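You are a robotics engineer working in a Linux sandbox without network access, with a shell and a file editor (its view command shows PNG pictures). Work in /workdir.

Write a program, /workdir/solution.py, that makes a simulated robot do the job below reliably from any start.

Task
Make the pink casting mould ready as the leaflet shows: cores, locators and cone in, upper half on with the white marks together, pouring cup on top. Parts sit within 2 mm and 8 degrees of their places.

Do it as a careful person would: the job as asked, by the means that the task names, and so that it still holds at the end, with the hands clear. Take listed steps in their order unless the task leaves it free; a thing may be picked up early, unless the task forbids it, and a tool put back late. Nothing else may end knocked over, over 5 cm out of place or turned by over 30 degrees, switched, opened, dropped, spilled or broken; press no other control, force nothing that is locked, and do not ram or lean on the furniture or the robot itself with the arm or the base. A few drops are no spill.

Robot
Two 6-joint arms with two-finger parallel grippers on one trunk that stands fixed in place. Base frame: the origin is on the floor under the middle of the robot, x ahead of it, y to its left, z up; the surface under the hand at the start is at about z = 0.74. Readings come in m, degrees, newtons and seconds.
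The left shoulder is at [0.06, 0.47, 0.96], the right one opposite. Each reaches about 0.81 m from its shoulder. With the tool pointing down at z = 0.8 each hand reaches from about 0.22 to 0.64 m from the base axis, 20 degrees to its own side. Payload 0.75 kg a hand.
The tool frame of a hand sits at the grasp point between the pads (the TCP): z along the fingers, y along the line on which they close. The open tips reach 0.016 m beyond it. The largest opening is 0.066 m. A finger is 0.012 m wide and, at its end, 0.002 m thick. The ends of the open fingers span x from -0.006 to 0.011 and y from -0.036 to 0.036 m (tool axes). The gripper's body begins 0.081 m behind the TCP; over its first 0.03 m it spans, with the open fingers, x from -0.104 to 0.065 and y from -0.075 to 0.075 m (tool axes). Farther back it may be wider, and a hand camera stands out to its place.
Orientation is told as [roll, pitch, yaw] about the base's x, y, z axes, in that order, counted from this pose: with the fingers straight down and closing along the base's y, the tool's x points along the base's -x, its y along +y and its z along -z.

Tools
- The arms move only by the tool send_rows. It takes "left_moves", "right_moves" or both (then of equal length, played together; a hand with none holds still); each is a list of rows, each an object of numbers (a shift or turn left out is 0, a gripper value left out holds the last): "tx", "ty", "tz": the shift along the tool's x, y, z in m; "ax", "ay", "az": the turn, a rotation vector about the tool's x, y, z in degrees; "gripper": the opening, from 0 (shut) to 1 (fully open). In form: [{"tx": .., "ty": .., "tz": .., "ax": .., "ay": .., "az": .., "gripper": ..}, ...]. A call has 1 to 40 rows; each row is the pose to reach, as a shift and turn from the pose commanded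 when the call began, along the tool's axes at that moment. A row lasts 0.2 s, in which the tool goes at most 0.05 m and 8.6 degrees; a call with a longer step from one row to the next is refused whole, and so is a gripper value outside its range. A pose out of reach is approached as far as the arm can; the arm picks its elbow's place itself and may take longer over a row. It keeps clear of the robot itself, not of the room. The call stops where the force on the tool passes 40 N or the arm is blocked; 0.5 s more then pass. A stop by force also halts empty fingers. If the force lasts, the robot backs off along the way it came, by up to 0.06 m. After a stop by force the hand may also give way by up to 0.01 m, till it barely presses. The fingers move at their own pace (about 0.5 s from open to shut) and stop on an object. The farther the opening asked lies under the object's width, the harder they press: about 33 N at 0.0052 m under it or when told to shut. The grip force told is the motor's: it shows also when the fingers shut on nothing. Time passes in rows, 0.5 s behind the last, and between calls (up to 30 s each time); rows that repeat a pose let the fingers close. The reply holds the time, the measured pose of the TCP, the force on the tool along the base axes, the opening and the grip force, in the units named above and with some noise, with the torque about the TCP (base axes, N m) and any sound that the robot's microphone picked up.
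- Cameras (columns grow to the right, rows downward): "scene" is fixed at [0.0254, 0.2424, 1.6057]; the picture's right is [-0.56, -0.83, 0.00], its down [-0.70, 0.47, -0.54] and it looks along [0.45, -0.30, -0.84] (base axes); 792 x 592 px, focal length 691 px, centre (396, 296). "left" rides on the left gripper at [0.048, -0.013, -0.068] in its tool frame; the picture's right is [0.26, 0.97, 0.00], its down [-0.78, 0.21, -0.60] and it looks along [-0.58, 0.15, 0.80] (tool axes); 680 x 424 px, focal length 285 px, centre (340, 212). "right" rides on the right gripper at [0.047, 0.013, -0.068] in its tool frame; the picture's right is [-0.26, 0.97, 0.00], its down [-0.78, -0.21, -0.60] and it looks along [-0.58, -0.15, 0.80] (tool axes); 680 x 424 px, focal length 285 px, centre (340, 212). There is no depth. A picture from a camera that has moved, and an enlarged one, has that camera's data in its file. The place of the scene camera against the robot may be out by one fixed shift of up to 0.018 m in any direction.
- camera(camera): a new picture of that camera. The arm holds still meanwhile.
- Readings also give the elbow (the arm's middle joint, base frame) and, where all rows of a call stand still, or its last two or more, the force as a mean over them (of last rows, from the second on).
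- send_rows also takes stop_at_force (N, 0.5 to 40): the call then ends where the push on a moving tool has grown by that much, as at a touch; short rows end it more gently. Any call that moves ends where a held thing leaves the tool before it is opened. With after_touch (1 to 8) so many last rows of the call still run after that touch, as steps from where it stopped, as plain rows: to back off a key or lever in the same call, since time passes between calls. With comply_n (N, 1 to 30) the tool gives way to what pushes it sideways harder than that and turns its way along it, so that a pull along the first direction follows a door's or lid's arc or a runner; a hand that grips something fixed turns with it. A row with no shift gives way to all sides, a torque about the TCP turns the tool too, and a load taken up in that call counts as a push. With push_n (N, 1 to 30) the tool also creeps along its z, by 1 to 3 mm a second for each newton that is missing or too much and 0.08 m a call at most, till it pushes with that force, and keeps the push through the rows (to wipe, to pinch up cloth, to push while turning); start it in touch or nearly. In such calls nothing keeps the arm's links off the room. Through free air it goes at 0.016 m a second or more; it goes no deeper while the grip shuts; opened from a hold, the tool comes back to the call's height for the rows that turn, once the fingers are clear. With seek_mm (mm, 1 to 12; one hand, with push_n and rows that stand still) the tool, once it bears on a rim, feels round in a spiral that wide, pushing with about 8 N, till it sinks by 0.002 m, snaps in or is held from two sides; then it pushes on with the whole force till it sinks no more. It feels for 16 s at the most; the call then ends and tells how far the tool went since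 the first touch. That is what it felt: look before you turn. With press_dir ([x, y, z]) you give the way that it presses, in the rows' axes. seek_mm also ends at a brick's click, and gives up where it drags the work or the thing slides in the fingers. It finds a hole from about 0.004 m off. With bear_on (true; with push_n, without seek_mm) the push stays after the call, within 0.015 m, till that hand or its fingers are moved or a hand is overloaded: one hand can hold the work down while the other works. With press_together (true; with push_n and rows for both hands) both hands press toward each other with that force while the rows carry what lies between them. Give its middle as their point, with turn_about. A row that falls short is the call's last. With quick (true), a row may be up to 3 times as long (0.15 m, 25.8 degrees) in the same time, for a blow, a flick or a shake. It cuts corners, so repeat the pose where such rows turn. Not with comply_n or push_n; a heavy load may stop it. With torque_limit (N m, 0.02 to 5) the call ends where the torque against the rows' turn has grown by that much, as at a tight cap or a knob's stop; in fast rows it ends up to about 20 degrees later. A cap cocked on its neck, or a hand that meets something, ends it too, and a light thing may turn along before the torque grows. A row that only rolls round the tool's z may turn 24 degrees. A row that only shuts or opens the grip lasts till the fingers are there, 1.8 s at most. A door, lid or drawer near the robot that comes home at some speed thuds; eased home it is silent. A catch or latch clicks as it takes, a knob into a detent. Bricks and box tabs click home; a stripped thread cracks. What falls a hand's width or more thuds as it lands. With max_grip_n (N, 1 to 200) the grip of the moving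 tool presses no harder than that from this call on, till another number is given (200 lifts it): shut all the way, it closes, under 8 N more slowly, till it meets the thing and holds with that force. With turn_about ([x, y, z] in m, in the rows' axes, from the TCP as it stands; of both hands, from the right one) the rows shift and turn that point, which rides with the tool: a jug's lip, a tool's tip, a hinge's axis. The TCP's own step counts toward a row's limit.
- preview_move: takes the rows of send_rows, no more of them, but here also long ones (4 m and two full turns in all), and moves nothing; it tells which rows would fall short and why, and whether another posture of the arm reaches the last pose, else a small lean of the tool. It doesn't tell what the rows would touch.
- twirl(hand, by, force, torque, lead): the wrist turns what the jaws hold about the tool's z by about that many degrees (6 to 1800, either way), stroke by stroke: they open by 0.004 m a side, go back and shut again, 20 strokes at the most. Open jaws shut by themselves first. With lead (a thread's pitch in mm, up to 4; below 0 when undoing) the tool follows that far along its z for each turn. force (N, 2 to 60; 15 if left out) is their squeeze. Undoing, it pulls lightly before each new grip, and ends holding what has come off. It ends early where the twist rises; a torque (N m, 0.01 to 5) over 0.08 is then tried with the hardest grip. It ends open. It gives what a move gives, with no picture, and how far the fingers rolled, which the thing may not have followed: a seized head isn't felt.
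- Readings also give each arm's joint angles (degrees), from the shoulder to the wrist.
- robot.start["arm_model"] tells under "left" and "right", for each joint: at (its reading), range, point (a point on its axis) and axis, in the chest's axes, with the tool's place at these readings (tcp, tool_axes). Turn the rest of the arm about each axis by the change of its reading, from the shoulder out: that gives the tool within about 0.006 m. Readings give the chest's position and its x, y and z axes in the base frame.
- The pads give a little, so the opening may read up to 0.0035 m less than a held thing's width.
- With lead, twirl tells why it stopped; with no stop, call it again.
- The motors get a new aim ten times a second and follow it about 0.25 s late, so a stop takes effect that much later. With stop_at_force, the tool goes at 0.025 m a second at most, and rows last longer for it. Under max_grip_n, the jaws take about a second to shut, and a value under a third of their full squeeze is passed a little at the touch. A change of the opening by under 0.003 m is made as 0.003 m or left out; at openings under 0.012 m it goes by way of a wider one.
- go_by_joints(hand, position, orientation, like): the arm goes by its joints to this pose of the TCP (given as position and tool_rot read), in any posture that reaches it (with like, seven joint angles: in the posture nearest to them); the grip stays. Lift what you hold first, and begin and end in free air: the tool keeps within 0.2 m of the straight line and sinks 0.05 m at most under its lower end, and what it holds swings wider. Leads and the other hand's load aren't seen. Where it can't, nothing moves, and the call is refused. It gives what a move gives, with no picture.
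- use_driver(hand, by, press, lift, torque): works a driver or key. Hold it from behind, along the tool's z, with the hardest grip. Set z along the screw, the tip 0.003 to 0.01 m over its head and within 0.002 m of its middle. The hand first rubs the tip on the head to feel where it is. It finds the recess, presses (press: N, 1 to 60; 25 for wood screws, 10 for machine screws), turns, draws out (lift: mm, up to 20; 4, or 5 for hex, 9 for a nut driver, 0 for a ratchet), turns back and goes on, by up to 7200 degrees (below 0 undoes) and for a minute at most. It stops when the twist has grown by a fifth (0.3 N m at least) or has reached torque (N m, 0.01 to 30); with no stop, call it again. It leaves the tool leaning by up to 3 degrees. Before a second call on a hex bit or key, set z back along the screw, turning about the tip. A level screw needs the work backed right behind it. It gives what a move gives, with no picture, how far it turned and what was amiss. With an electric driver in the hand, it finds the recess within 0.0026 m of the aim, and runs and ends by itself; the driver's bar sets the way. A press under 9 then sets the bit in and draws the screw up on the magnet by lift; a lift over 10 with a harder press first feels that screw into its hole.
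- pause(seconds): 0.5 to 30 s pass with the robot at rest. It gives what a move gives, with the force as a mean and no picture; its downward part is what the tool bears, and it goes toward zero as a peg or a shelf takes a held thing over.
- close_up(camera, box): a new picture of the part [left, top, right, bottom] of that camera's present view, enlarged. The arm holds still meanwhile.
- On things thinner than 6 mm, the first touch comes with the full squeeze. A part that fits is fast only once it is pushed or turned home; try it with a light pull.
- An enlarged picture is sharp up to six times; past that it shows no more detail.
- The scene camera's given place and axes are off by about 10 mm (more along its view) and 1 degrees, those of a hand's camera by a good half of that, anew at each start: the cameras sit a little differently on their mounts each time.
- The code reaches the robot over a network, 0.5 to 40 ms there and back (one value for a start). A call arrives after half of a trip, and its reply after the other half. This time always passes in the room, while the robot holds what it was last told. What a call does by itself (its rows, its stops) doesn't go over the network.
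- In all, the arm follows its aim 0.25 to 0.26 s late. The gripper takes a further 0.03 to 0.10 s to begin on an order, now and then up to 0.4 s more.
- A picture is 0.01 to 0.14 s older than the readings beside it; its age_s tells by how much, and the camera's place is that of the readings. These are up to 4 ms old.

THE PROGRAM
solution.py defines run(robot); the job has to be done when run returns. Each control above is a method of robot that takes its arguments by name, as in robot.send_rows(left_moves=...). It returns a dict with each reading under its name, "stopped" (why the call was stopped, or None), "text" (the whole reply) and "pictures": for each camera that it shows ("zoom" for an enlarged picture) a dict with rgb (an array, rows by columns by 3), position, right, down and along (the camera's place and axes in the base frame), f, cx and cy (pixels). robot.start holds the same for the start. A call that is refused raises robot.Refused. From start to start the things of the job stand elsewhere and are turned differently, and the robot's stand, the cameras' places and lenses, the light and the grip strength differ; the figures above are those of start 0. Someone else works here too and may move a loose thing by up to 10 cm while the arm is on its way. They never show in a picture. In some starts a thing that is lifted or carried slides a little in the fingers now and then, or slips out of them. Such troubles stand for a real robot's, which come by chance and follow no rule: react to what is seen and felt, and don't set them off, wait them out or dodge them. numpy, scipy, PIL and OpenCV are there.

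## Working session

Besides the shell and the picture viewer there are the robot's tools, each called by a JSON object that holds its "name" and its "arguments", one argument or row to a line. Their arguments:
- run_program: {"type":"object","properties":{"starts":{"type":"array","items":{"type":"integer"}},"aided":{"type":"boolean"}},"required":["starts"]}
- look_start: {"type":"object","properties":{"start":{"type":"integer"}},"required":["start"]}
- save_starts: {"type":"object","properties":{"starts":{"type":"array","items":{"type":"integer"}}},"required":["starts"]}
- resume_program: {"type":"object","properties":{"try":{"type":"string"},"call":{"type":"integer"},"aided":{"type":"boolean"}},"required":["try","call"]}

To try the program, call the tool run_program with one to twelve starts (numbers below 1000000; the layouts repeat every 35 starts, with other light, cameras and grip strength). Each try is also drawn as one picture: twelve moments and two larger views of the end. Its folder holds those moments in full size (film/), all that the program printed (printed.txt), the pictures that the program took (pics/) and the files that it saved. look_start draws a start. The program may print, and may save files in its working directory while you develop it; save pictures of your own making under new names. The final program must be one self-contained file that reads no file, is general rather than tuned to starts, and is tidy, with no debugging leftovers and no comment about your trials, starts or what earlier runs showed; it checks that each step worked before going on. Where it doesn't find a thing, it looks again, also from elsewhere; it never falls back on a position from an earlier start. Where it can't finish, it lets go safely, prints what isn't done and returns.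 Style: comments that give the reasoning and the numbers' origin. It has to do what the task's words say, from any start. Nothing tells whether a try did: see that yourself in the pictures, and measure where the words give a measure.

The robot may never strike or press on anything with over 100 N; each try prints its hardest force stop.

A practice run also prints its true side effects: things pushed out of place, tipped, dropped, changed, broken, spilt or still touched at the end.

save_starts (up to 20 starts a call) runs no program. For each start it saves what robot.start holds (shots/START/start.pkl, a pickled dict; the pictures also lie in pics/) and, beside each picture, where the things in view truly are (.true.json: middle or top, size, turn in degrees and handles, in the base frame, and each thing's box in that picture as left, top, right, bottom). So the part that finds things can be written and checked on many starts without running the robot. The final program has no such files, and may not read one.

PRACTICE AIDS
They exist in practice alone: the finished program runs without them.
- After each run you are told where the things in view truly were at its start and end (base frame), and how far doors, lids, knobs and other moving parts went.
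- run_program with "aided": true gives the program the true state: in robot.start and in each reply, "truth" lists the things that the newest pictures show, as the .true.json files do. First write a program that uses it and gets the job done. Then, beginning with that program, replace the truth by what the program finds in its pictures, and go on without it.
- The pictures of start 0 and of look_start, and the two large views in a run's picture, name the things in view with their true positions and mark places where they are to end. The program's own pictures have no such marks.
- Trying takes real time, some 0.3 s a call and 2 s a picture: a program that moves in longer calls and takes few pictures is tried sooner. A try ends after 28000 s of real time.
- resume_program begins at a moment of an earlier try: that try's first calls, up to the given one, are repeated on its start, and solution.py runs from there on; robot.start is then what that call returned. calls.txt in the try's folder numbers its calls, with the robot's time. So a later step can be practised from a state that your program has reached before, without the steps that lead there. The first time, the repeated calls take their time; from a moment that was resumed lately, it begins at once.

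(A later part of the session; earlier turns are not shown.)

```bash
cd /workdir && cat src/e_space.py src/f_plan.py
```

```text
# ---------------------------------------------------------------------------
# The bench, mapped from above in cells of 2 mm
# ---------------------------------------------------------------------------

MAP_CORNER = np.array([0.0, -800.0])
MAP_POINTS = np.dstack([*np.meshgrid(np.arange(0, 1000, 2.0), np.arange(-800, 800, 2.0)),
                        np.zeros((800, 500))])
BOARD_CORNERS = np.array([[-120, -335, 0], [120, -335, 0], [120, 335, 0], [-120, 335, 0.0]])
# The wooden ring for the cup, in the board's frame.
CUP_RING = np.array([70, 280, 14]) + 21 * level(np.arange(0, 360, 20.0))
CLOTH_TOP, LEAFLET_TOP = 800.0, 1000.0


def cells_of(points):
    return ((np.asarray(points)[..., :2] - MAP_CORNER) / 2).round().astype(np.int32)


def cells_near(point, radius):
    return length((MAP_POINTS - point)[..., :2]) < radius


def mapped(view, image, height):
    """The picture laid out on the map at this height; zero beyond 50 degrees from plumb."""
    pixels = view.pixels(MAP_POINTS + [0, 0, height]).astype(np.float32)
    laid = cv2.remap(image, pixels, None, cv2.INTER_NEAREST)
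    laid[~cells_near(view.eye, 1.2 * (view.eye[Z] - height))] = 0
    return laid


def small(mask, area):
    """The patches of a map's mask that are under so many square millimetres."""
    _, numbers, stats, _ = cv2.connectedComponentsWithStats(mask.astype(np.uint8))
    return mask & (4 * stats[:, cv2.CC_STAT_AREA] < area)[numbers]


class HeightMap:
    """How high things stand."""

    def __init__(self, heights):
        self.heights = np.array(heights, np.float32)

    def add(self, corners, margin=0.0):
        """Raise the ground under the hull of these points to the highest of them."""
        mask = np.zeros(self.heights.shape, np.uint8)
        hull = cv2.convexHull(cells_of(corners))
        cv2.fillConvexPoly(mask, hull, 1)
        if margin >= 2:
            cv2.polylines(mask, [hull], True, 1, int(margin))
        np.maximum(self.heights, np.float32(corners[:, Z].max()), out=self.heights, where=mask > 0)

    def at(self, points):
        cells = cells_of(points).clip(0, [499, 799])
        return self.heights[cells[..., 1], cells[..., 0]]

    def clearance(self, hands, points):
        """For each pose of the hand, how far its lowest point stays above what is under it."""
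        placed = carry(hands, points)
        return (placed[..., Z] - self.at(placed)).min(-1)


def find_board(views):
    """The frame of the board, which lies square on the bench, from the edges that lie in wood."""
    edges, counts = np.zeros((2, 800, 500), np.float32)
    for view in views:
        wood = shrunk(mapped(view, colours(view), BOARD_TOP) == WOOD, 2.5)
        shades = np.log(mapped(view, blurred(view.rgb, 0.8), BOARD_TOP).astype(np.float32) + 20)
        along_y, along_x = ((slope**2).sum(-1) for slope in np.gradient(shades, axis=(0, 1)))
        edges += wood * (along_x - along_y) / (blurred(along_x + along_y, 2.5) + 0.03**2)
        counts += wood
    template = np.zeros((336, 121), np.float32)
    template[:, [0, -1]], template[[0, -1]] = 1, -1
    scores = cv2.matchTemplate(edges / (counts + 1), template, cv2.TM_CCORR)
    column, row = cv2.minMaxLoc(scores)[3]
    return shift_to(MAP_POINTS[row, column] - BOARD_CORNERS[0] + [0, 0, BOARD_TOP])


class Bench:
    """What the wide pictures have shown: bare wood, things in the way, and likely parts."""

    def __init__(self):
        self.board = None
        self.wood, self.bare = np.zeros((2, 800, 500), bool)
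        self.cloth_votes, self.part_votes = np.zeros((2, 800, 500), np.float32)
        self.upper_half_at = None
        # Till it is mapped, all is taken to be as high as the cup, with the leaflet at the back.
        self.fixed = self.with_robot(np.where(MAP_POINTS[..., X] > 690, LEAFLET_TOP, CLOTH_TOP))

    @staticmethod
    def with_robot(heights):
        """The plate that carries the arms ends at x = 185 and z = 815; the arms shun it too."""
        return np.where(MAP_POINTS[..., X] < 200, np.maximum(heights, 830), heights)

    def take_in(self, views, mould):
        """Update the map from these views, in which the known parts are masked."""
        odd, pink, seen = np.zeros((3, 800, 500), np.float32)
        for view in views:
            labels = colours(view)
            on_table = mapped(view, labels, 746)
            self.wood |= on_table == WOOD
            self.cloth_votes += 2.0 * np.isin(on_table, (BRASS, OTHER)) - (on_table != UNSEEN)
            # For a part that lies on it, the lower half with its white mark is just more ground.
            on_mould = view.cover(carry(mould @ shift(z=-MOULD_THICKNESS), DISC.corners), 1) > 0
            mark = np.vstack([WHITE_MARK, WHITE_MARK + [12, 0, -MOULD_THICKNESS]])
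            on_mark = view.cover(carry(mould, mark), 2 * view.scale(origin(mould))) > 0
            labels[on_mould & (labels == PINK) | on_mark & (labels != UNSEEN)] = WOOD
            laid = mapped(view, labels, 762)
            # Paper and cloth are pale and large; a cone's top is 700 mm2 and the cup 3000 at most.
            pale = small(np.isin(laid, (WHITE, PINK, BRASS)), 1500) & (laid != PINK)
            patches = small(opened(pale | np.isin(laid, (DARK, GREY, OTHER)), 1.25), 5000)
            shown = shrunk(laid != UNSEEN, 3.5)
            odd += patches & shown
            pink += (laid == PINK) & shown
            seen += shown
        self.note_halves(mould, pink / (seen + 0.5))
        self.bare = self.wood & ~small(self.wood, 50000)
        if self.board is None:
            self.board = find_board(views)
        self.fixed = self.with_robot(self.standing())
        amid_wood = ((blurred(self.bare.astype(np.float32), 15) - 0.35) / 0.35).clip(0, 1)
        self.part_votes = blurred(odd, 1.5) / (blurred(seen, 1.5) + 1) * amid_wood

    def note_halves(self, mould, pink):
        """Find the upper half roughly. What is under the halves counts as wood."""
        disc = cv2.resize(DISC_PICTURE, (101, 101), interpolation=cv2.INTER_AREA)
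        _, share, _, (column, row) = cv2.minMaxLoc(cv2.filter2D(pink, -1, disc / disc.sum()))
        self.upper_half_at = MAP_POINTS[row, column] + [0, 0, MOULD_TOP] if share > 0.35 else None
        for middle in (origin(mould), self.upper_half_at):
            if middle is not None:
                self.wood |= cells_near(middle, MOULD_RADIUS + 6)

    def standing(self):
        """Heights of the board and of all that is wider than the cup and never showed wood."""
        x, y, _ = np.moveaxis(MAP_POINTS - origin(self.board), -1, 0)
        things = grown(shrunk(~self.bare, 18), 20) & ~self.bare & (x > x[self.bare].min() + 15)
        # The rim of a cloth may lack votes, but nothing tall is that thin.
        tall = grown(shrunk(things & (blurred(self.cloth_votes, 8) <= 0) & (x > 125), 9), 14) & things
        # Behind the board stands the leaflet, which leans back by 30 degrees; then comes a bin.
        foot = cv2.erode(np.where(tall, x, 999).min(1, keepdims=True), np.ones((25, 1)))
        slope = np.where(y < 260, (TABLE_TOP + 4 + 1.8 * (x - foot)).clip(max=LEAFLET_TOP), LEAFLET_TOP)
        ground = HeightMap(np.select([tall, things], [slope, CLOTH_TOP], TABLE_TOP))
        ground.add(carry(self.board, BOARD_CORNERS), 2)
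        ground.add(carry(self.board, CUP_RING), 3)
        return ground.heights

    def likely_parts(self, least):
        """Points with at least these votes for a part, the best first."""
        votes, points = self.part_votes.copy(), []
        while votes.max() > least and len(points) < 30:
            points.append(MAP_POINTS[np.unravel_index(votes.argmax(), votes.shape)] + [0, 0, 762])
            votes[cells_near(points[-1], 17)] = 0
        return points

    def dismiss(self, point, radius):
        self.part_votes[cells_near(point, radius)] = 0

    def free_spots(self, ground, kind):
        """Points to set a part down on: flat, bare as far as the fingers reach, and well apart."""
        spots = []
        for height in (BOARD_TOP, TABLE_TOP):
            room = shrunk(self.bare & (ground.heights == height), max(34, kind.radius + 4) / 2)
            for point in MAP_POINTS[::5, ::5][room[::5, ::5]] + [0, 0, height]:
                near = abs(point[Y]) < 330 + kind.radius and point[X] < 600
                if near and all(length(point - spot) > 65 for spot in spots):
                    spots.append(point)
        return np.array(spots).reshape(-1, 3)


# ---------------------------------------------------------------------------
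# Keeping the hand clear
# ---------------------------------------------------------------------------


def hand_points(gap):
    """Points on the fingers, the camera and the gripper's body, in the hand's frame."""
    points = []
    for side in (-1, 1):
        for back in (1e-3, 5, 10, 16, 24, 34, 46, 60, 78):
            ring = finger(side, gap, back)[0]
            points += [ring, (ring + np.roll(ring, 1, 0)) / 2]
    # The robot's description gives the body's extent; the camera is a 36 mm cube at its place.
    points.append(np.stack(grid(np.linspace(-45, 62, 6), np.linspace(-75, 75, 9), [-97]), -1))
    points.append(np.stack(grid([30, 45, 60], np.linspace(-32, 32, 5), [-78]), -1))
    points.append(np.stack(grid([-107, -85, -65], [-30, -10, 10, 30], [-110, -135]), -1))
    return np.concatenate(points)


def strain(angles, slack=0.0):
    """A cost that grows as a posture nears a joint's limit; infinite within `slack` of it."""
    room = np.minimum(angles - LOWEST_ANGLES, HIGHEST_ANGLES - angles)
    cost = (((15 - room).clip(0) / 15)**2).sum(-1)
    return np.where((room > slack).all(-1), cost, np.inf)


def travel(arm, hand, ground, gap=None, held=None, margin=18.0):
    """Go to a pose by the joints, which avoids the wrist's singularity, lifted where needed."""
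    goal = arm.angles_for(hand)
    points = np.concatenate([hand_points(arm.gap), hand_points(arm.gap if gap is None else gap)])
    if held is not None:
        points = np.concatenate([points, held.skin])
    points = np.concatenate([points + offset for offset in np.r_[np.eye(3), -np.eye(3)] * [5, 5, 0]])
    step = step_between(arm.hand, hand)
    count = int(max(length(step[:3]) / 8, abs(goal - arm.angles).max() / 2)) + 2
    hands = arm.calibration.hand(arm.side, np.linspace(arm.angles, goal, count))
    room = ground.clearance(hands, points)
    lifts = (np.minimum(margin, np.linspace(room[0], room[-1], count)) - room).clip(0)
    # A ramp of 8 mm a step on both sides of each lift keeps the way smooth.
    apart = abs(np.arange(count) - np.arange(count)[:, None])
    lifts = (lifts - 8 * (apart - 1).clip(0)).max(1).clip(0)
    path = arm.angles_for(shift(z=lifts) @ hands)
    pace = 3 if held is None else 2
    kept = np.r_[np.arange(0 if lifts[0] > 2 else 1, count - 1)[::pace], count - 1]
    arm.follow(np.vstack([path[kept], goal]) if lifts[-1] > 0 else path[kept], gap)
    # Friction explains a degree at most. More means that the robot has altered the command.
    if abs(arm.angles - goal).max() > 2.5:
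        arm.restate_aim()
        arm.follow(goal[None])


def viewpoints(arm, target, distance, ground):
    """Poses that show the target just ahead of the fingertips: hands, sight lines and costs."""
    yaws, pitches = grid(np.arange(0, 360, 15.0), np.arange(-30, 61, 10.0))
    hands = hand_frame(np.zeros(3), yaws, pitches)
    sights = hands[:, :3, :3] @ unit([8, 0, 0] - origin(arm.mount))
    hands = shift_to(target - distance * sights - hands[:, :3, :3] @ origin(arm.mount)) @ hands
    angles = arm.angles_for(hands)
    costs = strain(angles) + abs(angles - arm.angles).max(1) / 200
    room = np.min([ground.clearance(shift(x, y) @ hands, hand_points(WIDEST_GAP))
                   for x, y in ((8, 0), (-8, 0), (0, 8), (0, -8))], 0)
    return hands, sights, np.where(room > 12, costs, np.inf)


# ---------------------------------------------------------------------------
# Planning. A part goes from one pose to another if one arm can hold it in the
# same way at both. Where it can't go straight to its seat (it lies on its side,
# or only the other arm reaches the seat), it is set down and taken anew.
# ---------------------------------------------------------------------------

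REGRASP_COST = 6.0


class Holds:
    """The ways to hold a kind of part: hand frames in the part's frame."""

    def __init__(self, kind):
        yaws, pitches = grid(np.arange(0, 360, 10.0), np.arange(-180, 180, 5.0))
        hands = hand_frame([0, 0, kind.grip_height], yaws, pitches)
        self.costs = np.zeros(len(hands))
        if kind is UPPER:
            # The camera sees the white mark between the fingers up to 40 degrees to either side.
            self.costs = np.select([abs(pitches) > 40, abs(wrapped(yaws)) > 30], [np.inf, 1.5])
        # Holds of a round part that differ only in yaw are the same hold.
        self.groups = np.arange(len(hands)) if kind.keyed else np.arange(len(hands)) % 72
        self.on_tip = np.zeros(len(hands), bool)
        if kind is DROP:
            # Its facets lie flat on the pads at 10 and 30 degrees; beyond, a pad meets the tip.
            askew = abs(wrapped(2 * yaws)) / 2
            self.on_tip = askew > 30
            self.costs = np.select([self.on_tip, askew % 20 == 0], [2.0, 0.4], askew / 100)
            # Taken by its two ends it can be rolled to a side on which it is easier to take.
            sides, rolls = grid([-90.0, 90.0], np.arange(0, 360, 10.0))
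            ends = shift(-1.5, 0, 11) @ about(Z, rolls) @ about(X, sides)
            hands = np.concatenate([hands, ends])
            self.costs = np.r_[self.costs, np.zeros(len(ends))]
            self.on_tip = np.r_[self.on_tip, np.zeros(len(ends), bool)]
            self.groups = np.arange(len(hands))
        gripped = kind.solid.corners[kind.solid.corners[:, Z] > 30 * (kind is UPPER) - 1]
        across = carry(inverse(hands), gripped)[..., Y]
        self.widths = np.ptp(across, axis=1)
        # The tips reach 2.5 mm past the part's axis, so that the pads bear on it, not their ends.
        self.hands = hands @ shift(0, (across.max(1) + across.min(1)) / 2, 2.5)


HOLDS = {kind: Holds(kind) for kind in LEAFLET_ORDER}


def opening_for(width):
    return np.minimum(width + 11, WIDEST_GAP)


def pose_costs(arm, hands, gap, ground, slack):
    """How awkward these poses of the hand are; infinite where out of reach or too near a thing."""
    tilts = 180 - lean(hands)
    costs = strain(arm.angles_for(hands), max(slack, 0)) + (tilts / 35)**2 + (hands[:, Z, Y] / 0.2)**2
    good = np.flatnonzero(np.isfinite(costs))
    costs[good] += strain(arm.angles_for(shift(z=35) @ hands[good])) / 4
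    points = hand_points(gap)
    tips = points[:, Z] > -20
    for chunk in np.array_split(good, len(good) // 2000 + 1):
        placed = carry(hands[chunk], points)
        room = placed[..., Z] - ground.at(placed)
        body = room[:, ~tips].min(1, initial=99)
        blocked = (room[:, tips].min(1, initial=99) < slack / 2 - 1.5) | (body < 3 + slack)
        costs[chunk] += np.where(blocked, np.inf, ((22 - body).clip(0) / 10)**2)
    return costs


def overload(arm, kind, hands):
    """A cost for a heavy part far out: at about 11 N m the shoulder can hold it, but not lift it."""
    if not kind.mass:
        return 0.0
    torque = gravity_torques(arm.side, arm.angles_for(hands), kind.mass)[..., 1]
    return ((torque - 10.3).clip(0) / 0.5)**2


def graded_costs(arm, hands, widths, ground, slack):
    """The pose costs for hands that are each opened for a grip of its own width."""
    costs, gaps = np.zeros(len(hands)), 2 * np.round(opening_for(widths) / 2)
    for gap in np.unique(gaps):
        costs[gaps == gap] = pose_costs(arm, hands[gaps == gap], gap, ground, slack)
    return costs


def hold_costs(arm, kind, frames, ground):
    """The cost of each hold at each of these poses of the part."""
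    holds = HOLDS[kind]
    up = frames[:, Z, :3]
    usable = ((up @ holds.hands[:, :3, Z].T < -np.cos(np.radians(53)))
              & (abs(up @ holds.hands[:, :3, Y].T) < np.sin(np.radians(22))) & np.isfinite(holds.costs))
    # A pad can take a drop core's tip only if that points well up from the table.
    usable &= ~holds.on_tip | (up[:, [X]] < -0.3) | (abs(up[:, [Z]]) > 0.9)
    which, how = np.nonzero(usable)
    costs = np.full(usable.shape, np.inf, np.float32)
    # 3 mm and degrees are kept in hand, as the part will not sit quite as planned.
    hands = frames[which] @ holds.hands[how]
    costs[which, how] = graded_costs(arm, hands, holds.widths[how], ground, 3) + overload(arm, kind, hands)
    return costs + holds.costs


def by_group(kind, costs):
    return costs if kind.keyed else costs.reshape(len(costs), -1, 72).min(1)


def variants(kind, frame):
    """The frames that describe the same pose; a round part is spun so that its y is level."""
    if not kind.keyed:
        frame = frame @ about(Z, heading(-frame[Z, :3]))
    return np.array([frame, kind.flipped(frame)] if kind.two_ended else [frame])


def wariness(hands, tried):
    """A cost for poses of the hand that are like those of grips that have come to nothing."""
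    costs = np.zeros(hands.shape[:-2])
    for hand in tried:
        # Scaled so that a turn of 20 degrees counts as much as a shift of 25 mm.
        costs += 2 * np.exp(-(((hands - hand) * [2, 2, 2, 0.04])**2).sum((-1, -2)))
    return costs


def plan_transfer(arms, kind, frame, seats, spots, ground, tried):
    """The first step of the cheapest way to one of the seats, or None.

    Gives the arm, the hand's pose, the grip's width, the part's frame as it is meant to be held,
    the poses at which to put it (the seats first) and the cost that is left from each.
    """
    starts = variants(kind, frame)
    hands = starts[:, None] @ HOLDS[kind].hands
    # An overload counts more where the part has to be lifted.
    takes = [hold_costs(arm, kind, starts, ground) + wariness(hands, tried) + 3 * overload(arm, kind, hands)
             for arm in arms]
    targets, left = np.array(seats), np.zeros(len(seats))
    puts = [by_group(kind, hold_costs(arm, kind, targets, ground)) for arm in arms]

    def onward():
        return [(put + left[:, None]).min(0) for put in puts]

    def totals():
        return np.array([take + rest[HOLDS[kind].groups] for take, rest in zip(takes, onward())])

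    # Ways with a stop are only worked out while they might be cheaper than the best so far.
    for number, (tip, spin) in enumerate(kind.rests):
        if totals().min() < REGRASP_COST * (2.5 if number else 1) or not len(spots):
            break
        spot, yaw = grid(np.arange(len(spots)), np.arange(0, 360, 30.0 if tip or kind.keyed else 360))
        stages = kind.resting(spots[spot], yaw, tip, spin)
        puts = [np.vstack([put, by_group(kind, hold_costs(arm, kind, stages, ground))])
                for arm, put in zip(arms, puts)]
        targets, left = np.concatenate([targets, stages]), np.r_[left, np.full(len(stages), np.inf)]
        for _ in range(3):
            via = np.min([(put + rest).min(1) for put, rest in zip(puts, onward())], 0)
            left = np.minimum(left, via + REGRASP_COST)
    costs = totals()
    if not np.isfinite(costs.min()):
        return None
    arm, start, hold = np.unravel_index(costs.argmin(), costs.shape)
    return arms[arm], hands[start, hold], HOLDS[kind].widths[hold], starts[start], targets, left


def plan_pinch(arms, kind, frame, ground, tried):
    """A hold, square or not, on a part that no proper one reaches: arm, hand and width, or None.

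    It serves to bring the part nearer. At need the margins for the ground are used up.
    """
    point = carry(frame, np.array([kind.middle if kind.two_ended else [0, 0, kind.grip_height]]))[0]
    hands = hand_frame(point, *grid(np.arange(0, 360, 5.0), np.arange(-50, 51, 2.5)))
    across = carry(inverse(hands) @ frame, kind.solid.corners)[..., Y]
    widths = np.ptp(across, axis=1)
    hands = hands @ shift(0, (across.max(1) + across.min(1)) / 2, 2.5)
    extra = 4 * abs(hands[:, :3, Y] @ frame[:3, Z]) + wariness(hands, tried)
    for slack in (2, -1, -4):
        costs = np.array([graded_costs(arm, hands, widths, ground, slack) + extra for arm in arms])
        costs[:, widths > WIDEST_GAP - 5] = np.inf
        arm, best = np.unravel_index(costs.argmin(), costs.shape)
        if np.isfinite(costs[arm, best]):
            return arms[arm], hands[best], widths[best]
    return None


def put_costs(arm, hands, ground, slack=0):
    """The pose costs for a hand that puts a part down; it may lean up to 58 degrees for that."""
    usable = (lean(hands) > 122 + slack) & (abs(hands[:, Z, Y]) < np.sin(np.radians(28 - slack)))
    costs = np.full(len(hands), np.inf)
    costs[usable] = pose_costs(arm, hands[usable], opening_for(arm.gap), ground, slack)
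    return costs + abs(arm.angles_for(hands) - arm.angles).max(1, initial=0) / 400


def plan_put(arm, kind, held, targets, left, ground):
    """The best target for the part as it truly sits in the hand: its number and pose, or None."""
    spins = about(Z, np.zeros(1) if kind.keyed else np.arange(0, 360, 5.0))
    which, spin = grid(np.flatnonzero(np.isfinite(left)), np.arange(len(spins)))
    frames = targets[which] @ spins[spin]
    hands = frames @ inverse(held)
    costs = put_costs(arm, hands, ground) + overload(arm, kind, hands) + left[which]
    if not np.isfinite(costs).any():
        return None
    return which[costs.argmin()], frames[costs.argmin()]
```

```bash
cd /workdir && cat src/g_scene.py
```

```text
# ---------------------------------------------------------------------------
# Looking: what is known of the bench, and how it is kept up to date
# ---------------------------------------------------------------------------

# Each hand looks over its own half of the bench; one picture covers 400 mm from 300 mm up.
SURVEY_POINTS = [np.array([x, y, BOARD_TOP]) for row, y in enumerate((300, 110, -80, -300))
                 for x in (280, 430, 580)[::1 if row % 2 else -1]]
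# An outline on the wood's grain alone scores about 0.15, a polished part 0.45 or more.
LEAST_SCORE = 0.28
# How far over its seat a part that misses its hole comes to rest.
ENTRIES = {CONE: 6, DROP: 10, ROUND: 9, LOCATOR: 6, UPPER: 14, CUP: 14}


class GivenUp(Exception):
    """The job can't be finished."""


class Part:
    def __init__(self, kind, frame):
        self.kind, self.frame = kind, frame

    def carried_by(self, frame):
        return Part(self.kind, frame @ self.frame)

    @property
    def middle(self):
        return carry(self.frame, self.kind.middle[None])[0]

    @property
    def corners(self):
        return carry(self.frame, self.kind.solid.corners)

    @property
    def blocks(self):
        return [carry(self.frame, block) for block in self.kind.blocks]

    def misfit(self, frame):
        """How far its foot, its top or its pointed side lies from where that frame has them."""
        kind = self.kind
        points = np.array([[0, 0, 0], [0, 0, kind.height], [-kind.radius * kind.keyed, 0, 0]])
        return length(carry(variants(kind, self.frame), points) - carry(frame, points)).max(1).min()

    @property
    def skin(self):
        """Its corners, and points between them and its axis."""
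        corners = self.kind.solid.corners
        return carry(self.frame, np.vstack([corners * [size, size, 1] for size in (1, 0.7, 0.35)]))

    def righted(self):
        """The part turned about its middle into the nearest resting pose."""
        frame, middle = self.frame, shift_to(self.kind.middle)
        turn = (self.kind.rest_of(frame, 180) - lean(frame)) * level(heading(frame[:3, Z]) + 90)
        return Part(self.kind, nudged(frame @ middle, np.r_[0, 0, 0, turn]) @ inverse(middle))

    def settled(self):
        """The part put exactly into the resting pose, and on the surface, that it is near to."""
        part = self.righted()
        drops = np.array([TABLE_TOP, BOARD_TOP, MOULD_TOP]) - part.corners[:, Z].min()
        drop = drops[abs(drops).argmin()]
        near = abs(drop) < 4 and self.kind.rest_of(self.frame) is not None
        return part.carried_by(shift(z=drop)) if near else self


def is_seated(part, views):
    """Whether these views, given in the lower half's frame, show the part in its seat."""
    kind, seat = part.kind, part.frame
    top = part.corners[kind.solid.corners[:, Z] > kind.height - 2]
    tones = [pinkness(blurred(view.rgb, 0.7))[view.cover(top) & view.free > 0] for view in views]
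    filled = min([(tone < 0).mean() for tone in tones if len(tone)], default=0) > 0.8
    solid = Above(kind.solid, ENTRIES[kind] + 1)
    _, home = fit_solid(solid, seat, views, spread_of(0.25, 0.3, 1, kind.keyed), 4, 0.6, 0.01)
    _, free = fit_solid(solid, shift(z=3) @ seat, views, spread_of(1, 3, 4, 3 * kind.keyed), 6, 0.6)
    # The freer fit always scores a little better, so it counts only if it does so clearly.
    return filled and home > max(free - 0.15, 0.65 if kind is LOCATOR else 0.25)


class Scene:
    def __init__(self, robot):
        self.calibration, self.bench = Calibration(), Bench()
        self.arms = [Arm(robot, side, self.calibration) for side in ("right", "left")]
        self.unparked = list(self.arms)
        self.calibrated = self.mould_found = self.mapped = False
        # Loose parts are given in the base's frame, seated ones in the lower half's.
        self.loose, self.seated = [], []
        self.chance = np.random.default_rng(0)

    @property
    def mould(self):
        return self.calibration.mould()

    @property
    def closed(self):
        return not self.empty_seats(UPPER)

    @property
    def covered(self):
        """Whether the upper half lies on the lower one without being in its seat."""
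        return any(length((part.middle - origin(self.mould))[:2]) < 2 * MOULD_RADIUS - 10
                   for part in self.lying_about(UPPER))

    def parts(self):
        return self.loose + [part.carried_by(self.mould) for part in self.seated]

    def is_empty(self, seat):
        return all(length(origin(seat) - origin(part.frame)) > 1 for part in self.seated)

    def empty_seats(self, kind):
        return [seat for seat in kind.seats if self.is_empty(seat)]

    def lying_about(self, kind):
        return [part for part in self.loose if part.kind is kind]

    def missing(self, kind):
        return max(len(self.empty_seats(kind)) - len(self.lying_about(kind)), 0)

    def ground(self, without=None):
        ground = HeightMap(self.bench.fixed)
        if self.mould_found:
            ground.add(carry(self.mould @ shift(z=-MOULD_THICKNESS), DISC.corners))
        for part in self.parts():
            if part is not without:
                for block in part.blocks:
                    ground.add(block, 2)
        return ground

    def high_ground(self):
        """The ground for an empty hand that looks about: an unknown part may stand anywhere."""
        return HeightMap(np.maximum(self.ground().heights, 790))

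    def park(self, arm):
        beside = hand_frame([380, 0.95 * SHOULDERS[arm.side][Y], 1000], 0.0, 0.0)
        travel(arm, beside, self.high_ground(), WIDEST_GAP)
        self.unparked.remove(arm)

    def use(self, arm):
        """Only one arm is over the bench at a time."""
        for other in list(self.unparked):
            if other is not arm:
                self.park(other)
        self.unparked = [arm]

    def arm_for(self, point):
        return min(self.arms, key=lambda arm: length(point - SHOULDERS[arm.side])
                   - 50 * (arm in self.unparked))

    def look_at(self, arm, point, distance, slant, others=(), postures=()):
        """Bring the camera to see the point, some degrees from plumb and unlike these other
        views and postures. False if the arm can't."""
        self.use(arm)
        ground = self.high_ground()
        hands, sights, costs = viewpoints(arm, point, distance, ground)
        costs += ((angle_between(sights, DOWN) - slant) / 27)**2
        for view in others:
            costs += ((60 - angle_between(sights, point - view.eye)).clip(0) / 20)**2
        for angles in postures:
            costs += 3 * np.exp(-(length(arm.angles_for(hands) - angles) / 70)**2)
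        # A little chance keeps a repeated look from being the very same.
        costs += self.chance.uniform(0, 0.3, len(costs))
        if np.isfinite(costs).any():
            travel(arm, hands[costs.argmin()], ground, WIDEST_GAP)
        return np.isfinite(costs).any()

    @staticmethod
    def masked(view, parts):
        view = copy.copy(view)
        for part in parts:
            for block in part.blocks:
                view.hide(block, 1.5 * view.scale(part.middle))
        return view

    def sight_mould(self, arm, view):
        """The lower half's frame as this view shows it, or None. Corrects the calibration."""
        if self.closed:
            return self.sight_closed_mould(view)
        found, before = None, arm.hand
        if self.mould_found:
            bare = self.masked(view, [part.carried_by(self.mould) for part in self.seated])
            found = track_engraving(bare, match_engraving(bare, self.mould, 20, (-3, 0, 3)))
        if not (found and self.calibration.learn(arm.side, arm.angles, *found)):
            found = find_lower_half(view)
            if not found:
                return None
            # If the lower half has moved, the board with all that is on it may have done so too.
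            self.mapped &= length(origin(found[0]) - origin(self.mould)) < 10
            self.calibration.release_mould(found[0])
            self.calibration.learn(arm.side, arm.angles, *found)
            self.mould_found = True
        view.place = arm.hand @ inverse(before) @ view.place
        return arm.hand @ inverse(before) @ found[0]

    def sight_closed_mould(self, view):
        """Once it is on, the upper half stands for the lower one."""
        guesses, neck = [self.mould], neck_pixel(view)
        if neck is not None:
            middle = view.on_plane(neck, MOULD_TOP + UPPER.height)
            guesses.append(shift(*(middle - origin(self.mould))[:2]) @ self.mould)
        fits = [fit_solid(DISC, guess, [view], spread_of(2, 1, 0), 6, 0.6) for guess in guesses]
        frame, score = max(fits, key=lambda fit: fit[1])
        if score < 0.45:
            return None
        self.calibration.release_mould(frame)
        return frame

    def find_mould(self):
        """Look for the lower half where it was last, or else from the bench's middle outwards."""
        first = origin(self.mould) if self.mould_found else np.array([440, -40, MOULD_TOP])
        for point in [first, *sorted(SURVEY_POINTS, key=lambda point: length(point - first))]:
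            arm = self.arm_for(point)
            if self.look_at(arm, point, 300, 0) and self.sight_mould(arm, arm.picture()) is not None:
                return
        raise GivenUp("the lower half can't be found")

    def find_mount(self, arm):
        """The black fingertips may stand before something dark; then try over the bare board."""
        found = [arm.find_mount()]
        for point in SURVEY_POINTS[4:8]:
            if found[-1][0] < 0.8 and self.look_at(arm, point, 220, 20):
                found.append(arm.find_mount())
        arm.mount = max(found, key=lambda fit: fit[0])[1]

    def calibrate(self, arm):
        """Five sights of the lower half from unlike postures bring the model to about 0.5 mm."""
        postures = []
        for distance in (280, 200, 260, 200, 170, 300, 240, 200, 260):
            if len(postures) < 5 and self.look_at(arm, origin(self.mould), distance, 15,
                                                  postures=postures):
                if self.sight_mould(arm, arm.picture()) is not None:
                    postures.append(arm.angles)
        if len(postures) < 3:
            self.find_mould()

    def prepare(self):
        for arm in self.arms:
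            arm.restate_aim()
        for arm in self.arms:
            self.find_mount(arm)
        self.find_mould()
        for arm in self.arms:
            self.calibrate(arm)
        self.calibrated = True

    def map_bench(self):
        self.bench, self.loose = Bench(), []
        self.survey(SURVEY_POINTS)
        self.mapped = True

    def survey(self, points, least=0.25):
        """Map the bench around these points, and examine what may be a missing part."""
        views = []
        for point in points:
            arm = self.arm_for(point)
            if self.look_at(arm, point, 300, 0):
                views.append(arm.picture())
                if not self.closed and length(point - origin(self.mould)) < 150:
                    self.sight_mould(arm, views[-1])
        self.bench.take_in([self.masked(view, self.parts()) for view in views], self.mould)
        if self.missing(UPPER) and self.bench.upper_half_at is not None:
            self.examine_upper_half(self.bench.upper_half_at)
        while True:
            count = sum(self.missing(kind) for kind in LEAFLET_ORDER if kind is not UPPER)
            points = self.bench.likely_parts(least)[:count]
            if not points:
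                return
            self.examine(min(points, key=lambda point: length(point - origin(self.unparked[0].hand))))

    def search(self, kind, last_seen=None):
        """Look for a missing part: where it was last seen, then all over, each time less choosy."""
        if last_seen is not None and self.missing(kind):
            ring = last_seen * [1, 1, 0] + [0, 0, BOARD_TOP] + 70 * level(np.arange(0, 360, 90.0))
            self.survey(ring.clip([280, -330, 0], [580, 330, BOARD_TOP]))
        for least in (0.25, 0.18, 0.12):
            if self.missing(kind):
                self.survey(SURVEY_POINTS + self.chance.uniform(-40, 40, (12, 3)) * [1, 1, 0], least)

    def examine(self, point):
        """See from two sides what lies at the point, and note it if it is a part."""
        self.bench.dismiss(point, 17)
        arm, patches = self.arm_for(point), []
        for _ in range(3):
            if len(patches) < 2 and self.look_at(arm, point, 170, 32, [seen.view for seen in patches]):
                patch = Patch(self.masked(arm.picture(point, 100), self.parts()), point)
                if not patch.area and not patches:
                    return
                if patch.area:
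                    patches.append(patch)
                    point = meeting_point([seen.sight for seen in patches], point)
        kind, frame, score = recognise(patches, point) if len(patches) == 2 else (None, None, 0)
        if score > LEAST_SCORE:
            part = Part(kind, frame).settled()
            self.bench.dismiss(part.middle, 2 * kind.radius)
            self.note(part)

    def forget_near(self, point):
        self.loose = [part for part in self.loose if length(part.middle - point) > 10]

    def note(self, part):
        self.forget_near(part.middle)
        for seat in self.empty_seats(part.kind):
            if part.misfit(self.mould @ seat) < 2:
                return self.seated.append(Part(part.kind, seat))
        self.loose.append(part)

    def examine_upper_half(self, point):
        """Find the upper half near the point. Only with all pins in it can it lie so low on them."""
        arm, sights, neck = self.arm_for(point), [], np.r_[point[:2], MOULD_TOP + 30]
        for _ in range(5):
            if not self.look_at(arm, neck - [0, 0, 20], 260, 30, [view for view, _ in sights]):
                continue
            view = arm.picture(neck - [0, 0, 20], 250)
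            pixel = neck_pixel(view)
            if pixel is None:
                continue
            sights.append((view, view.rays(pixel)))
            neck, views = meeting_point(sights, neck), [view for view, _ in sights]
            frame, score = upper_half_under(views, neck) if len(views) > 1 else (None, 0)
            frame = turned_to_mark(views, frame) if score > LEAST_SCORE else None
            if frame is not None:
                self.bench.dismiss(neck, MOULD_RADIUS)
                shifted, turned = step_between(self.mould, frame).reshape(2, 3)
                if abs(shifted[Z]) < 1.8 and lean(frame) < 1 and length(turned) < 10:
                    self.calibration.release_mould(frame)
                    return self.seated.append(Part(UPPER, np.eye(4)))
                return self.loose.append(Part(UPPER, frame).settled())

    def inspect(self):
        """See from at least two sides which of the open seats are filled; False if some don't show."""
        parts = [Part(kind, seat) for kind in ([CUP] if self.closed else INSERTS) for seat in kind.seats]
        middles, showings = np.array([part.middle for part in parts]), np.zeros(len(parts))
        point = carry(self.mould, middles).mean(0)
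        arm, views, taken = self.arm_for(point), [], []
        for _ in range(4):
            if showings.min() < 2 and self.look_at(arm, point, 250, 35, taken):
                taken.append(arm.picture(point, 200))
                mould = self.sight_mould(arm, taken[-1])
                if mould is not None:
                    views.append(taken[-1].from_within(mould))
                    showings += views[-1].shows(middles)
        if not showings.all():
            self.find_mould()
            return False
        filled = [part for part in parts if is_seated(part, views)]
        doubtful = [part for part in parts if part not in filled and not self.is_empty(part.frame)]
        self.seated = [part for part in self.seated if self.closed and part.kind is not CUP] + filled
        for part in filled:
            self.forget_near(part.carried_by(self.mould).middle)
        for part in doubtful:
            self.examine(part.carried_by(self.mould).middle)
        return True

    def confirm(self, arm, part):
        """The part as a last look from just above shows it, or None if it has gone."""
        kind, resting = part.kind, part.kind.rest_of(part.frame) is not None
        view = arm.picture() if kind is UPPER else arm.picture(part.middle, 2 * kind.height + 20)
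        freedom = spread_of(2, 0.5 if resting else 1.2, 0 if resting else 2,
                            0 if kind is UPPER or lean(part.frame) < 1 and not kind.keyed else 5)
        frame, score = fit_solid(kind.solid, part.frame, [view], freedom, 6, 0.6)
        if kind is not UPPER:
            patch = Patch(view, part.middle)
            score *= patch.area > 0 and patch.share_inside(kind, frame)**0.5
        return Part(kind, frame) if score > LEAST_SCORE else None

    def lose(self, part):
        """The part is not known to be where it was thought to be."""
        self.loose = [other for other in self.loose if other is not part]
        if part.kind is UPPER:
            self.examine_upper_half(part.middle)
        else:
            if length((part.middle - origin(self.mould))[:2]) < MOULD_RADIUS:
                self.inspect()
            if self.missing(part.kind):
                self.examine(part.middle)
        self.search(part.kind, part.middle)
```

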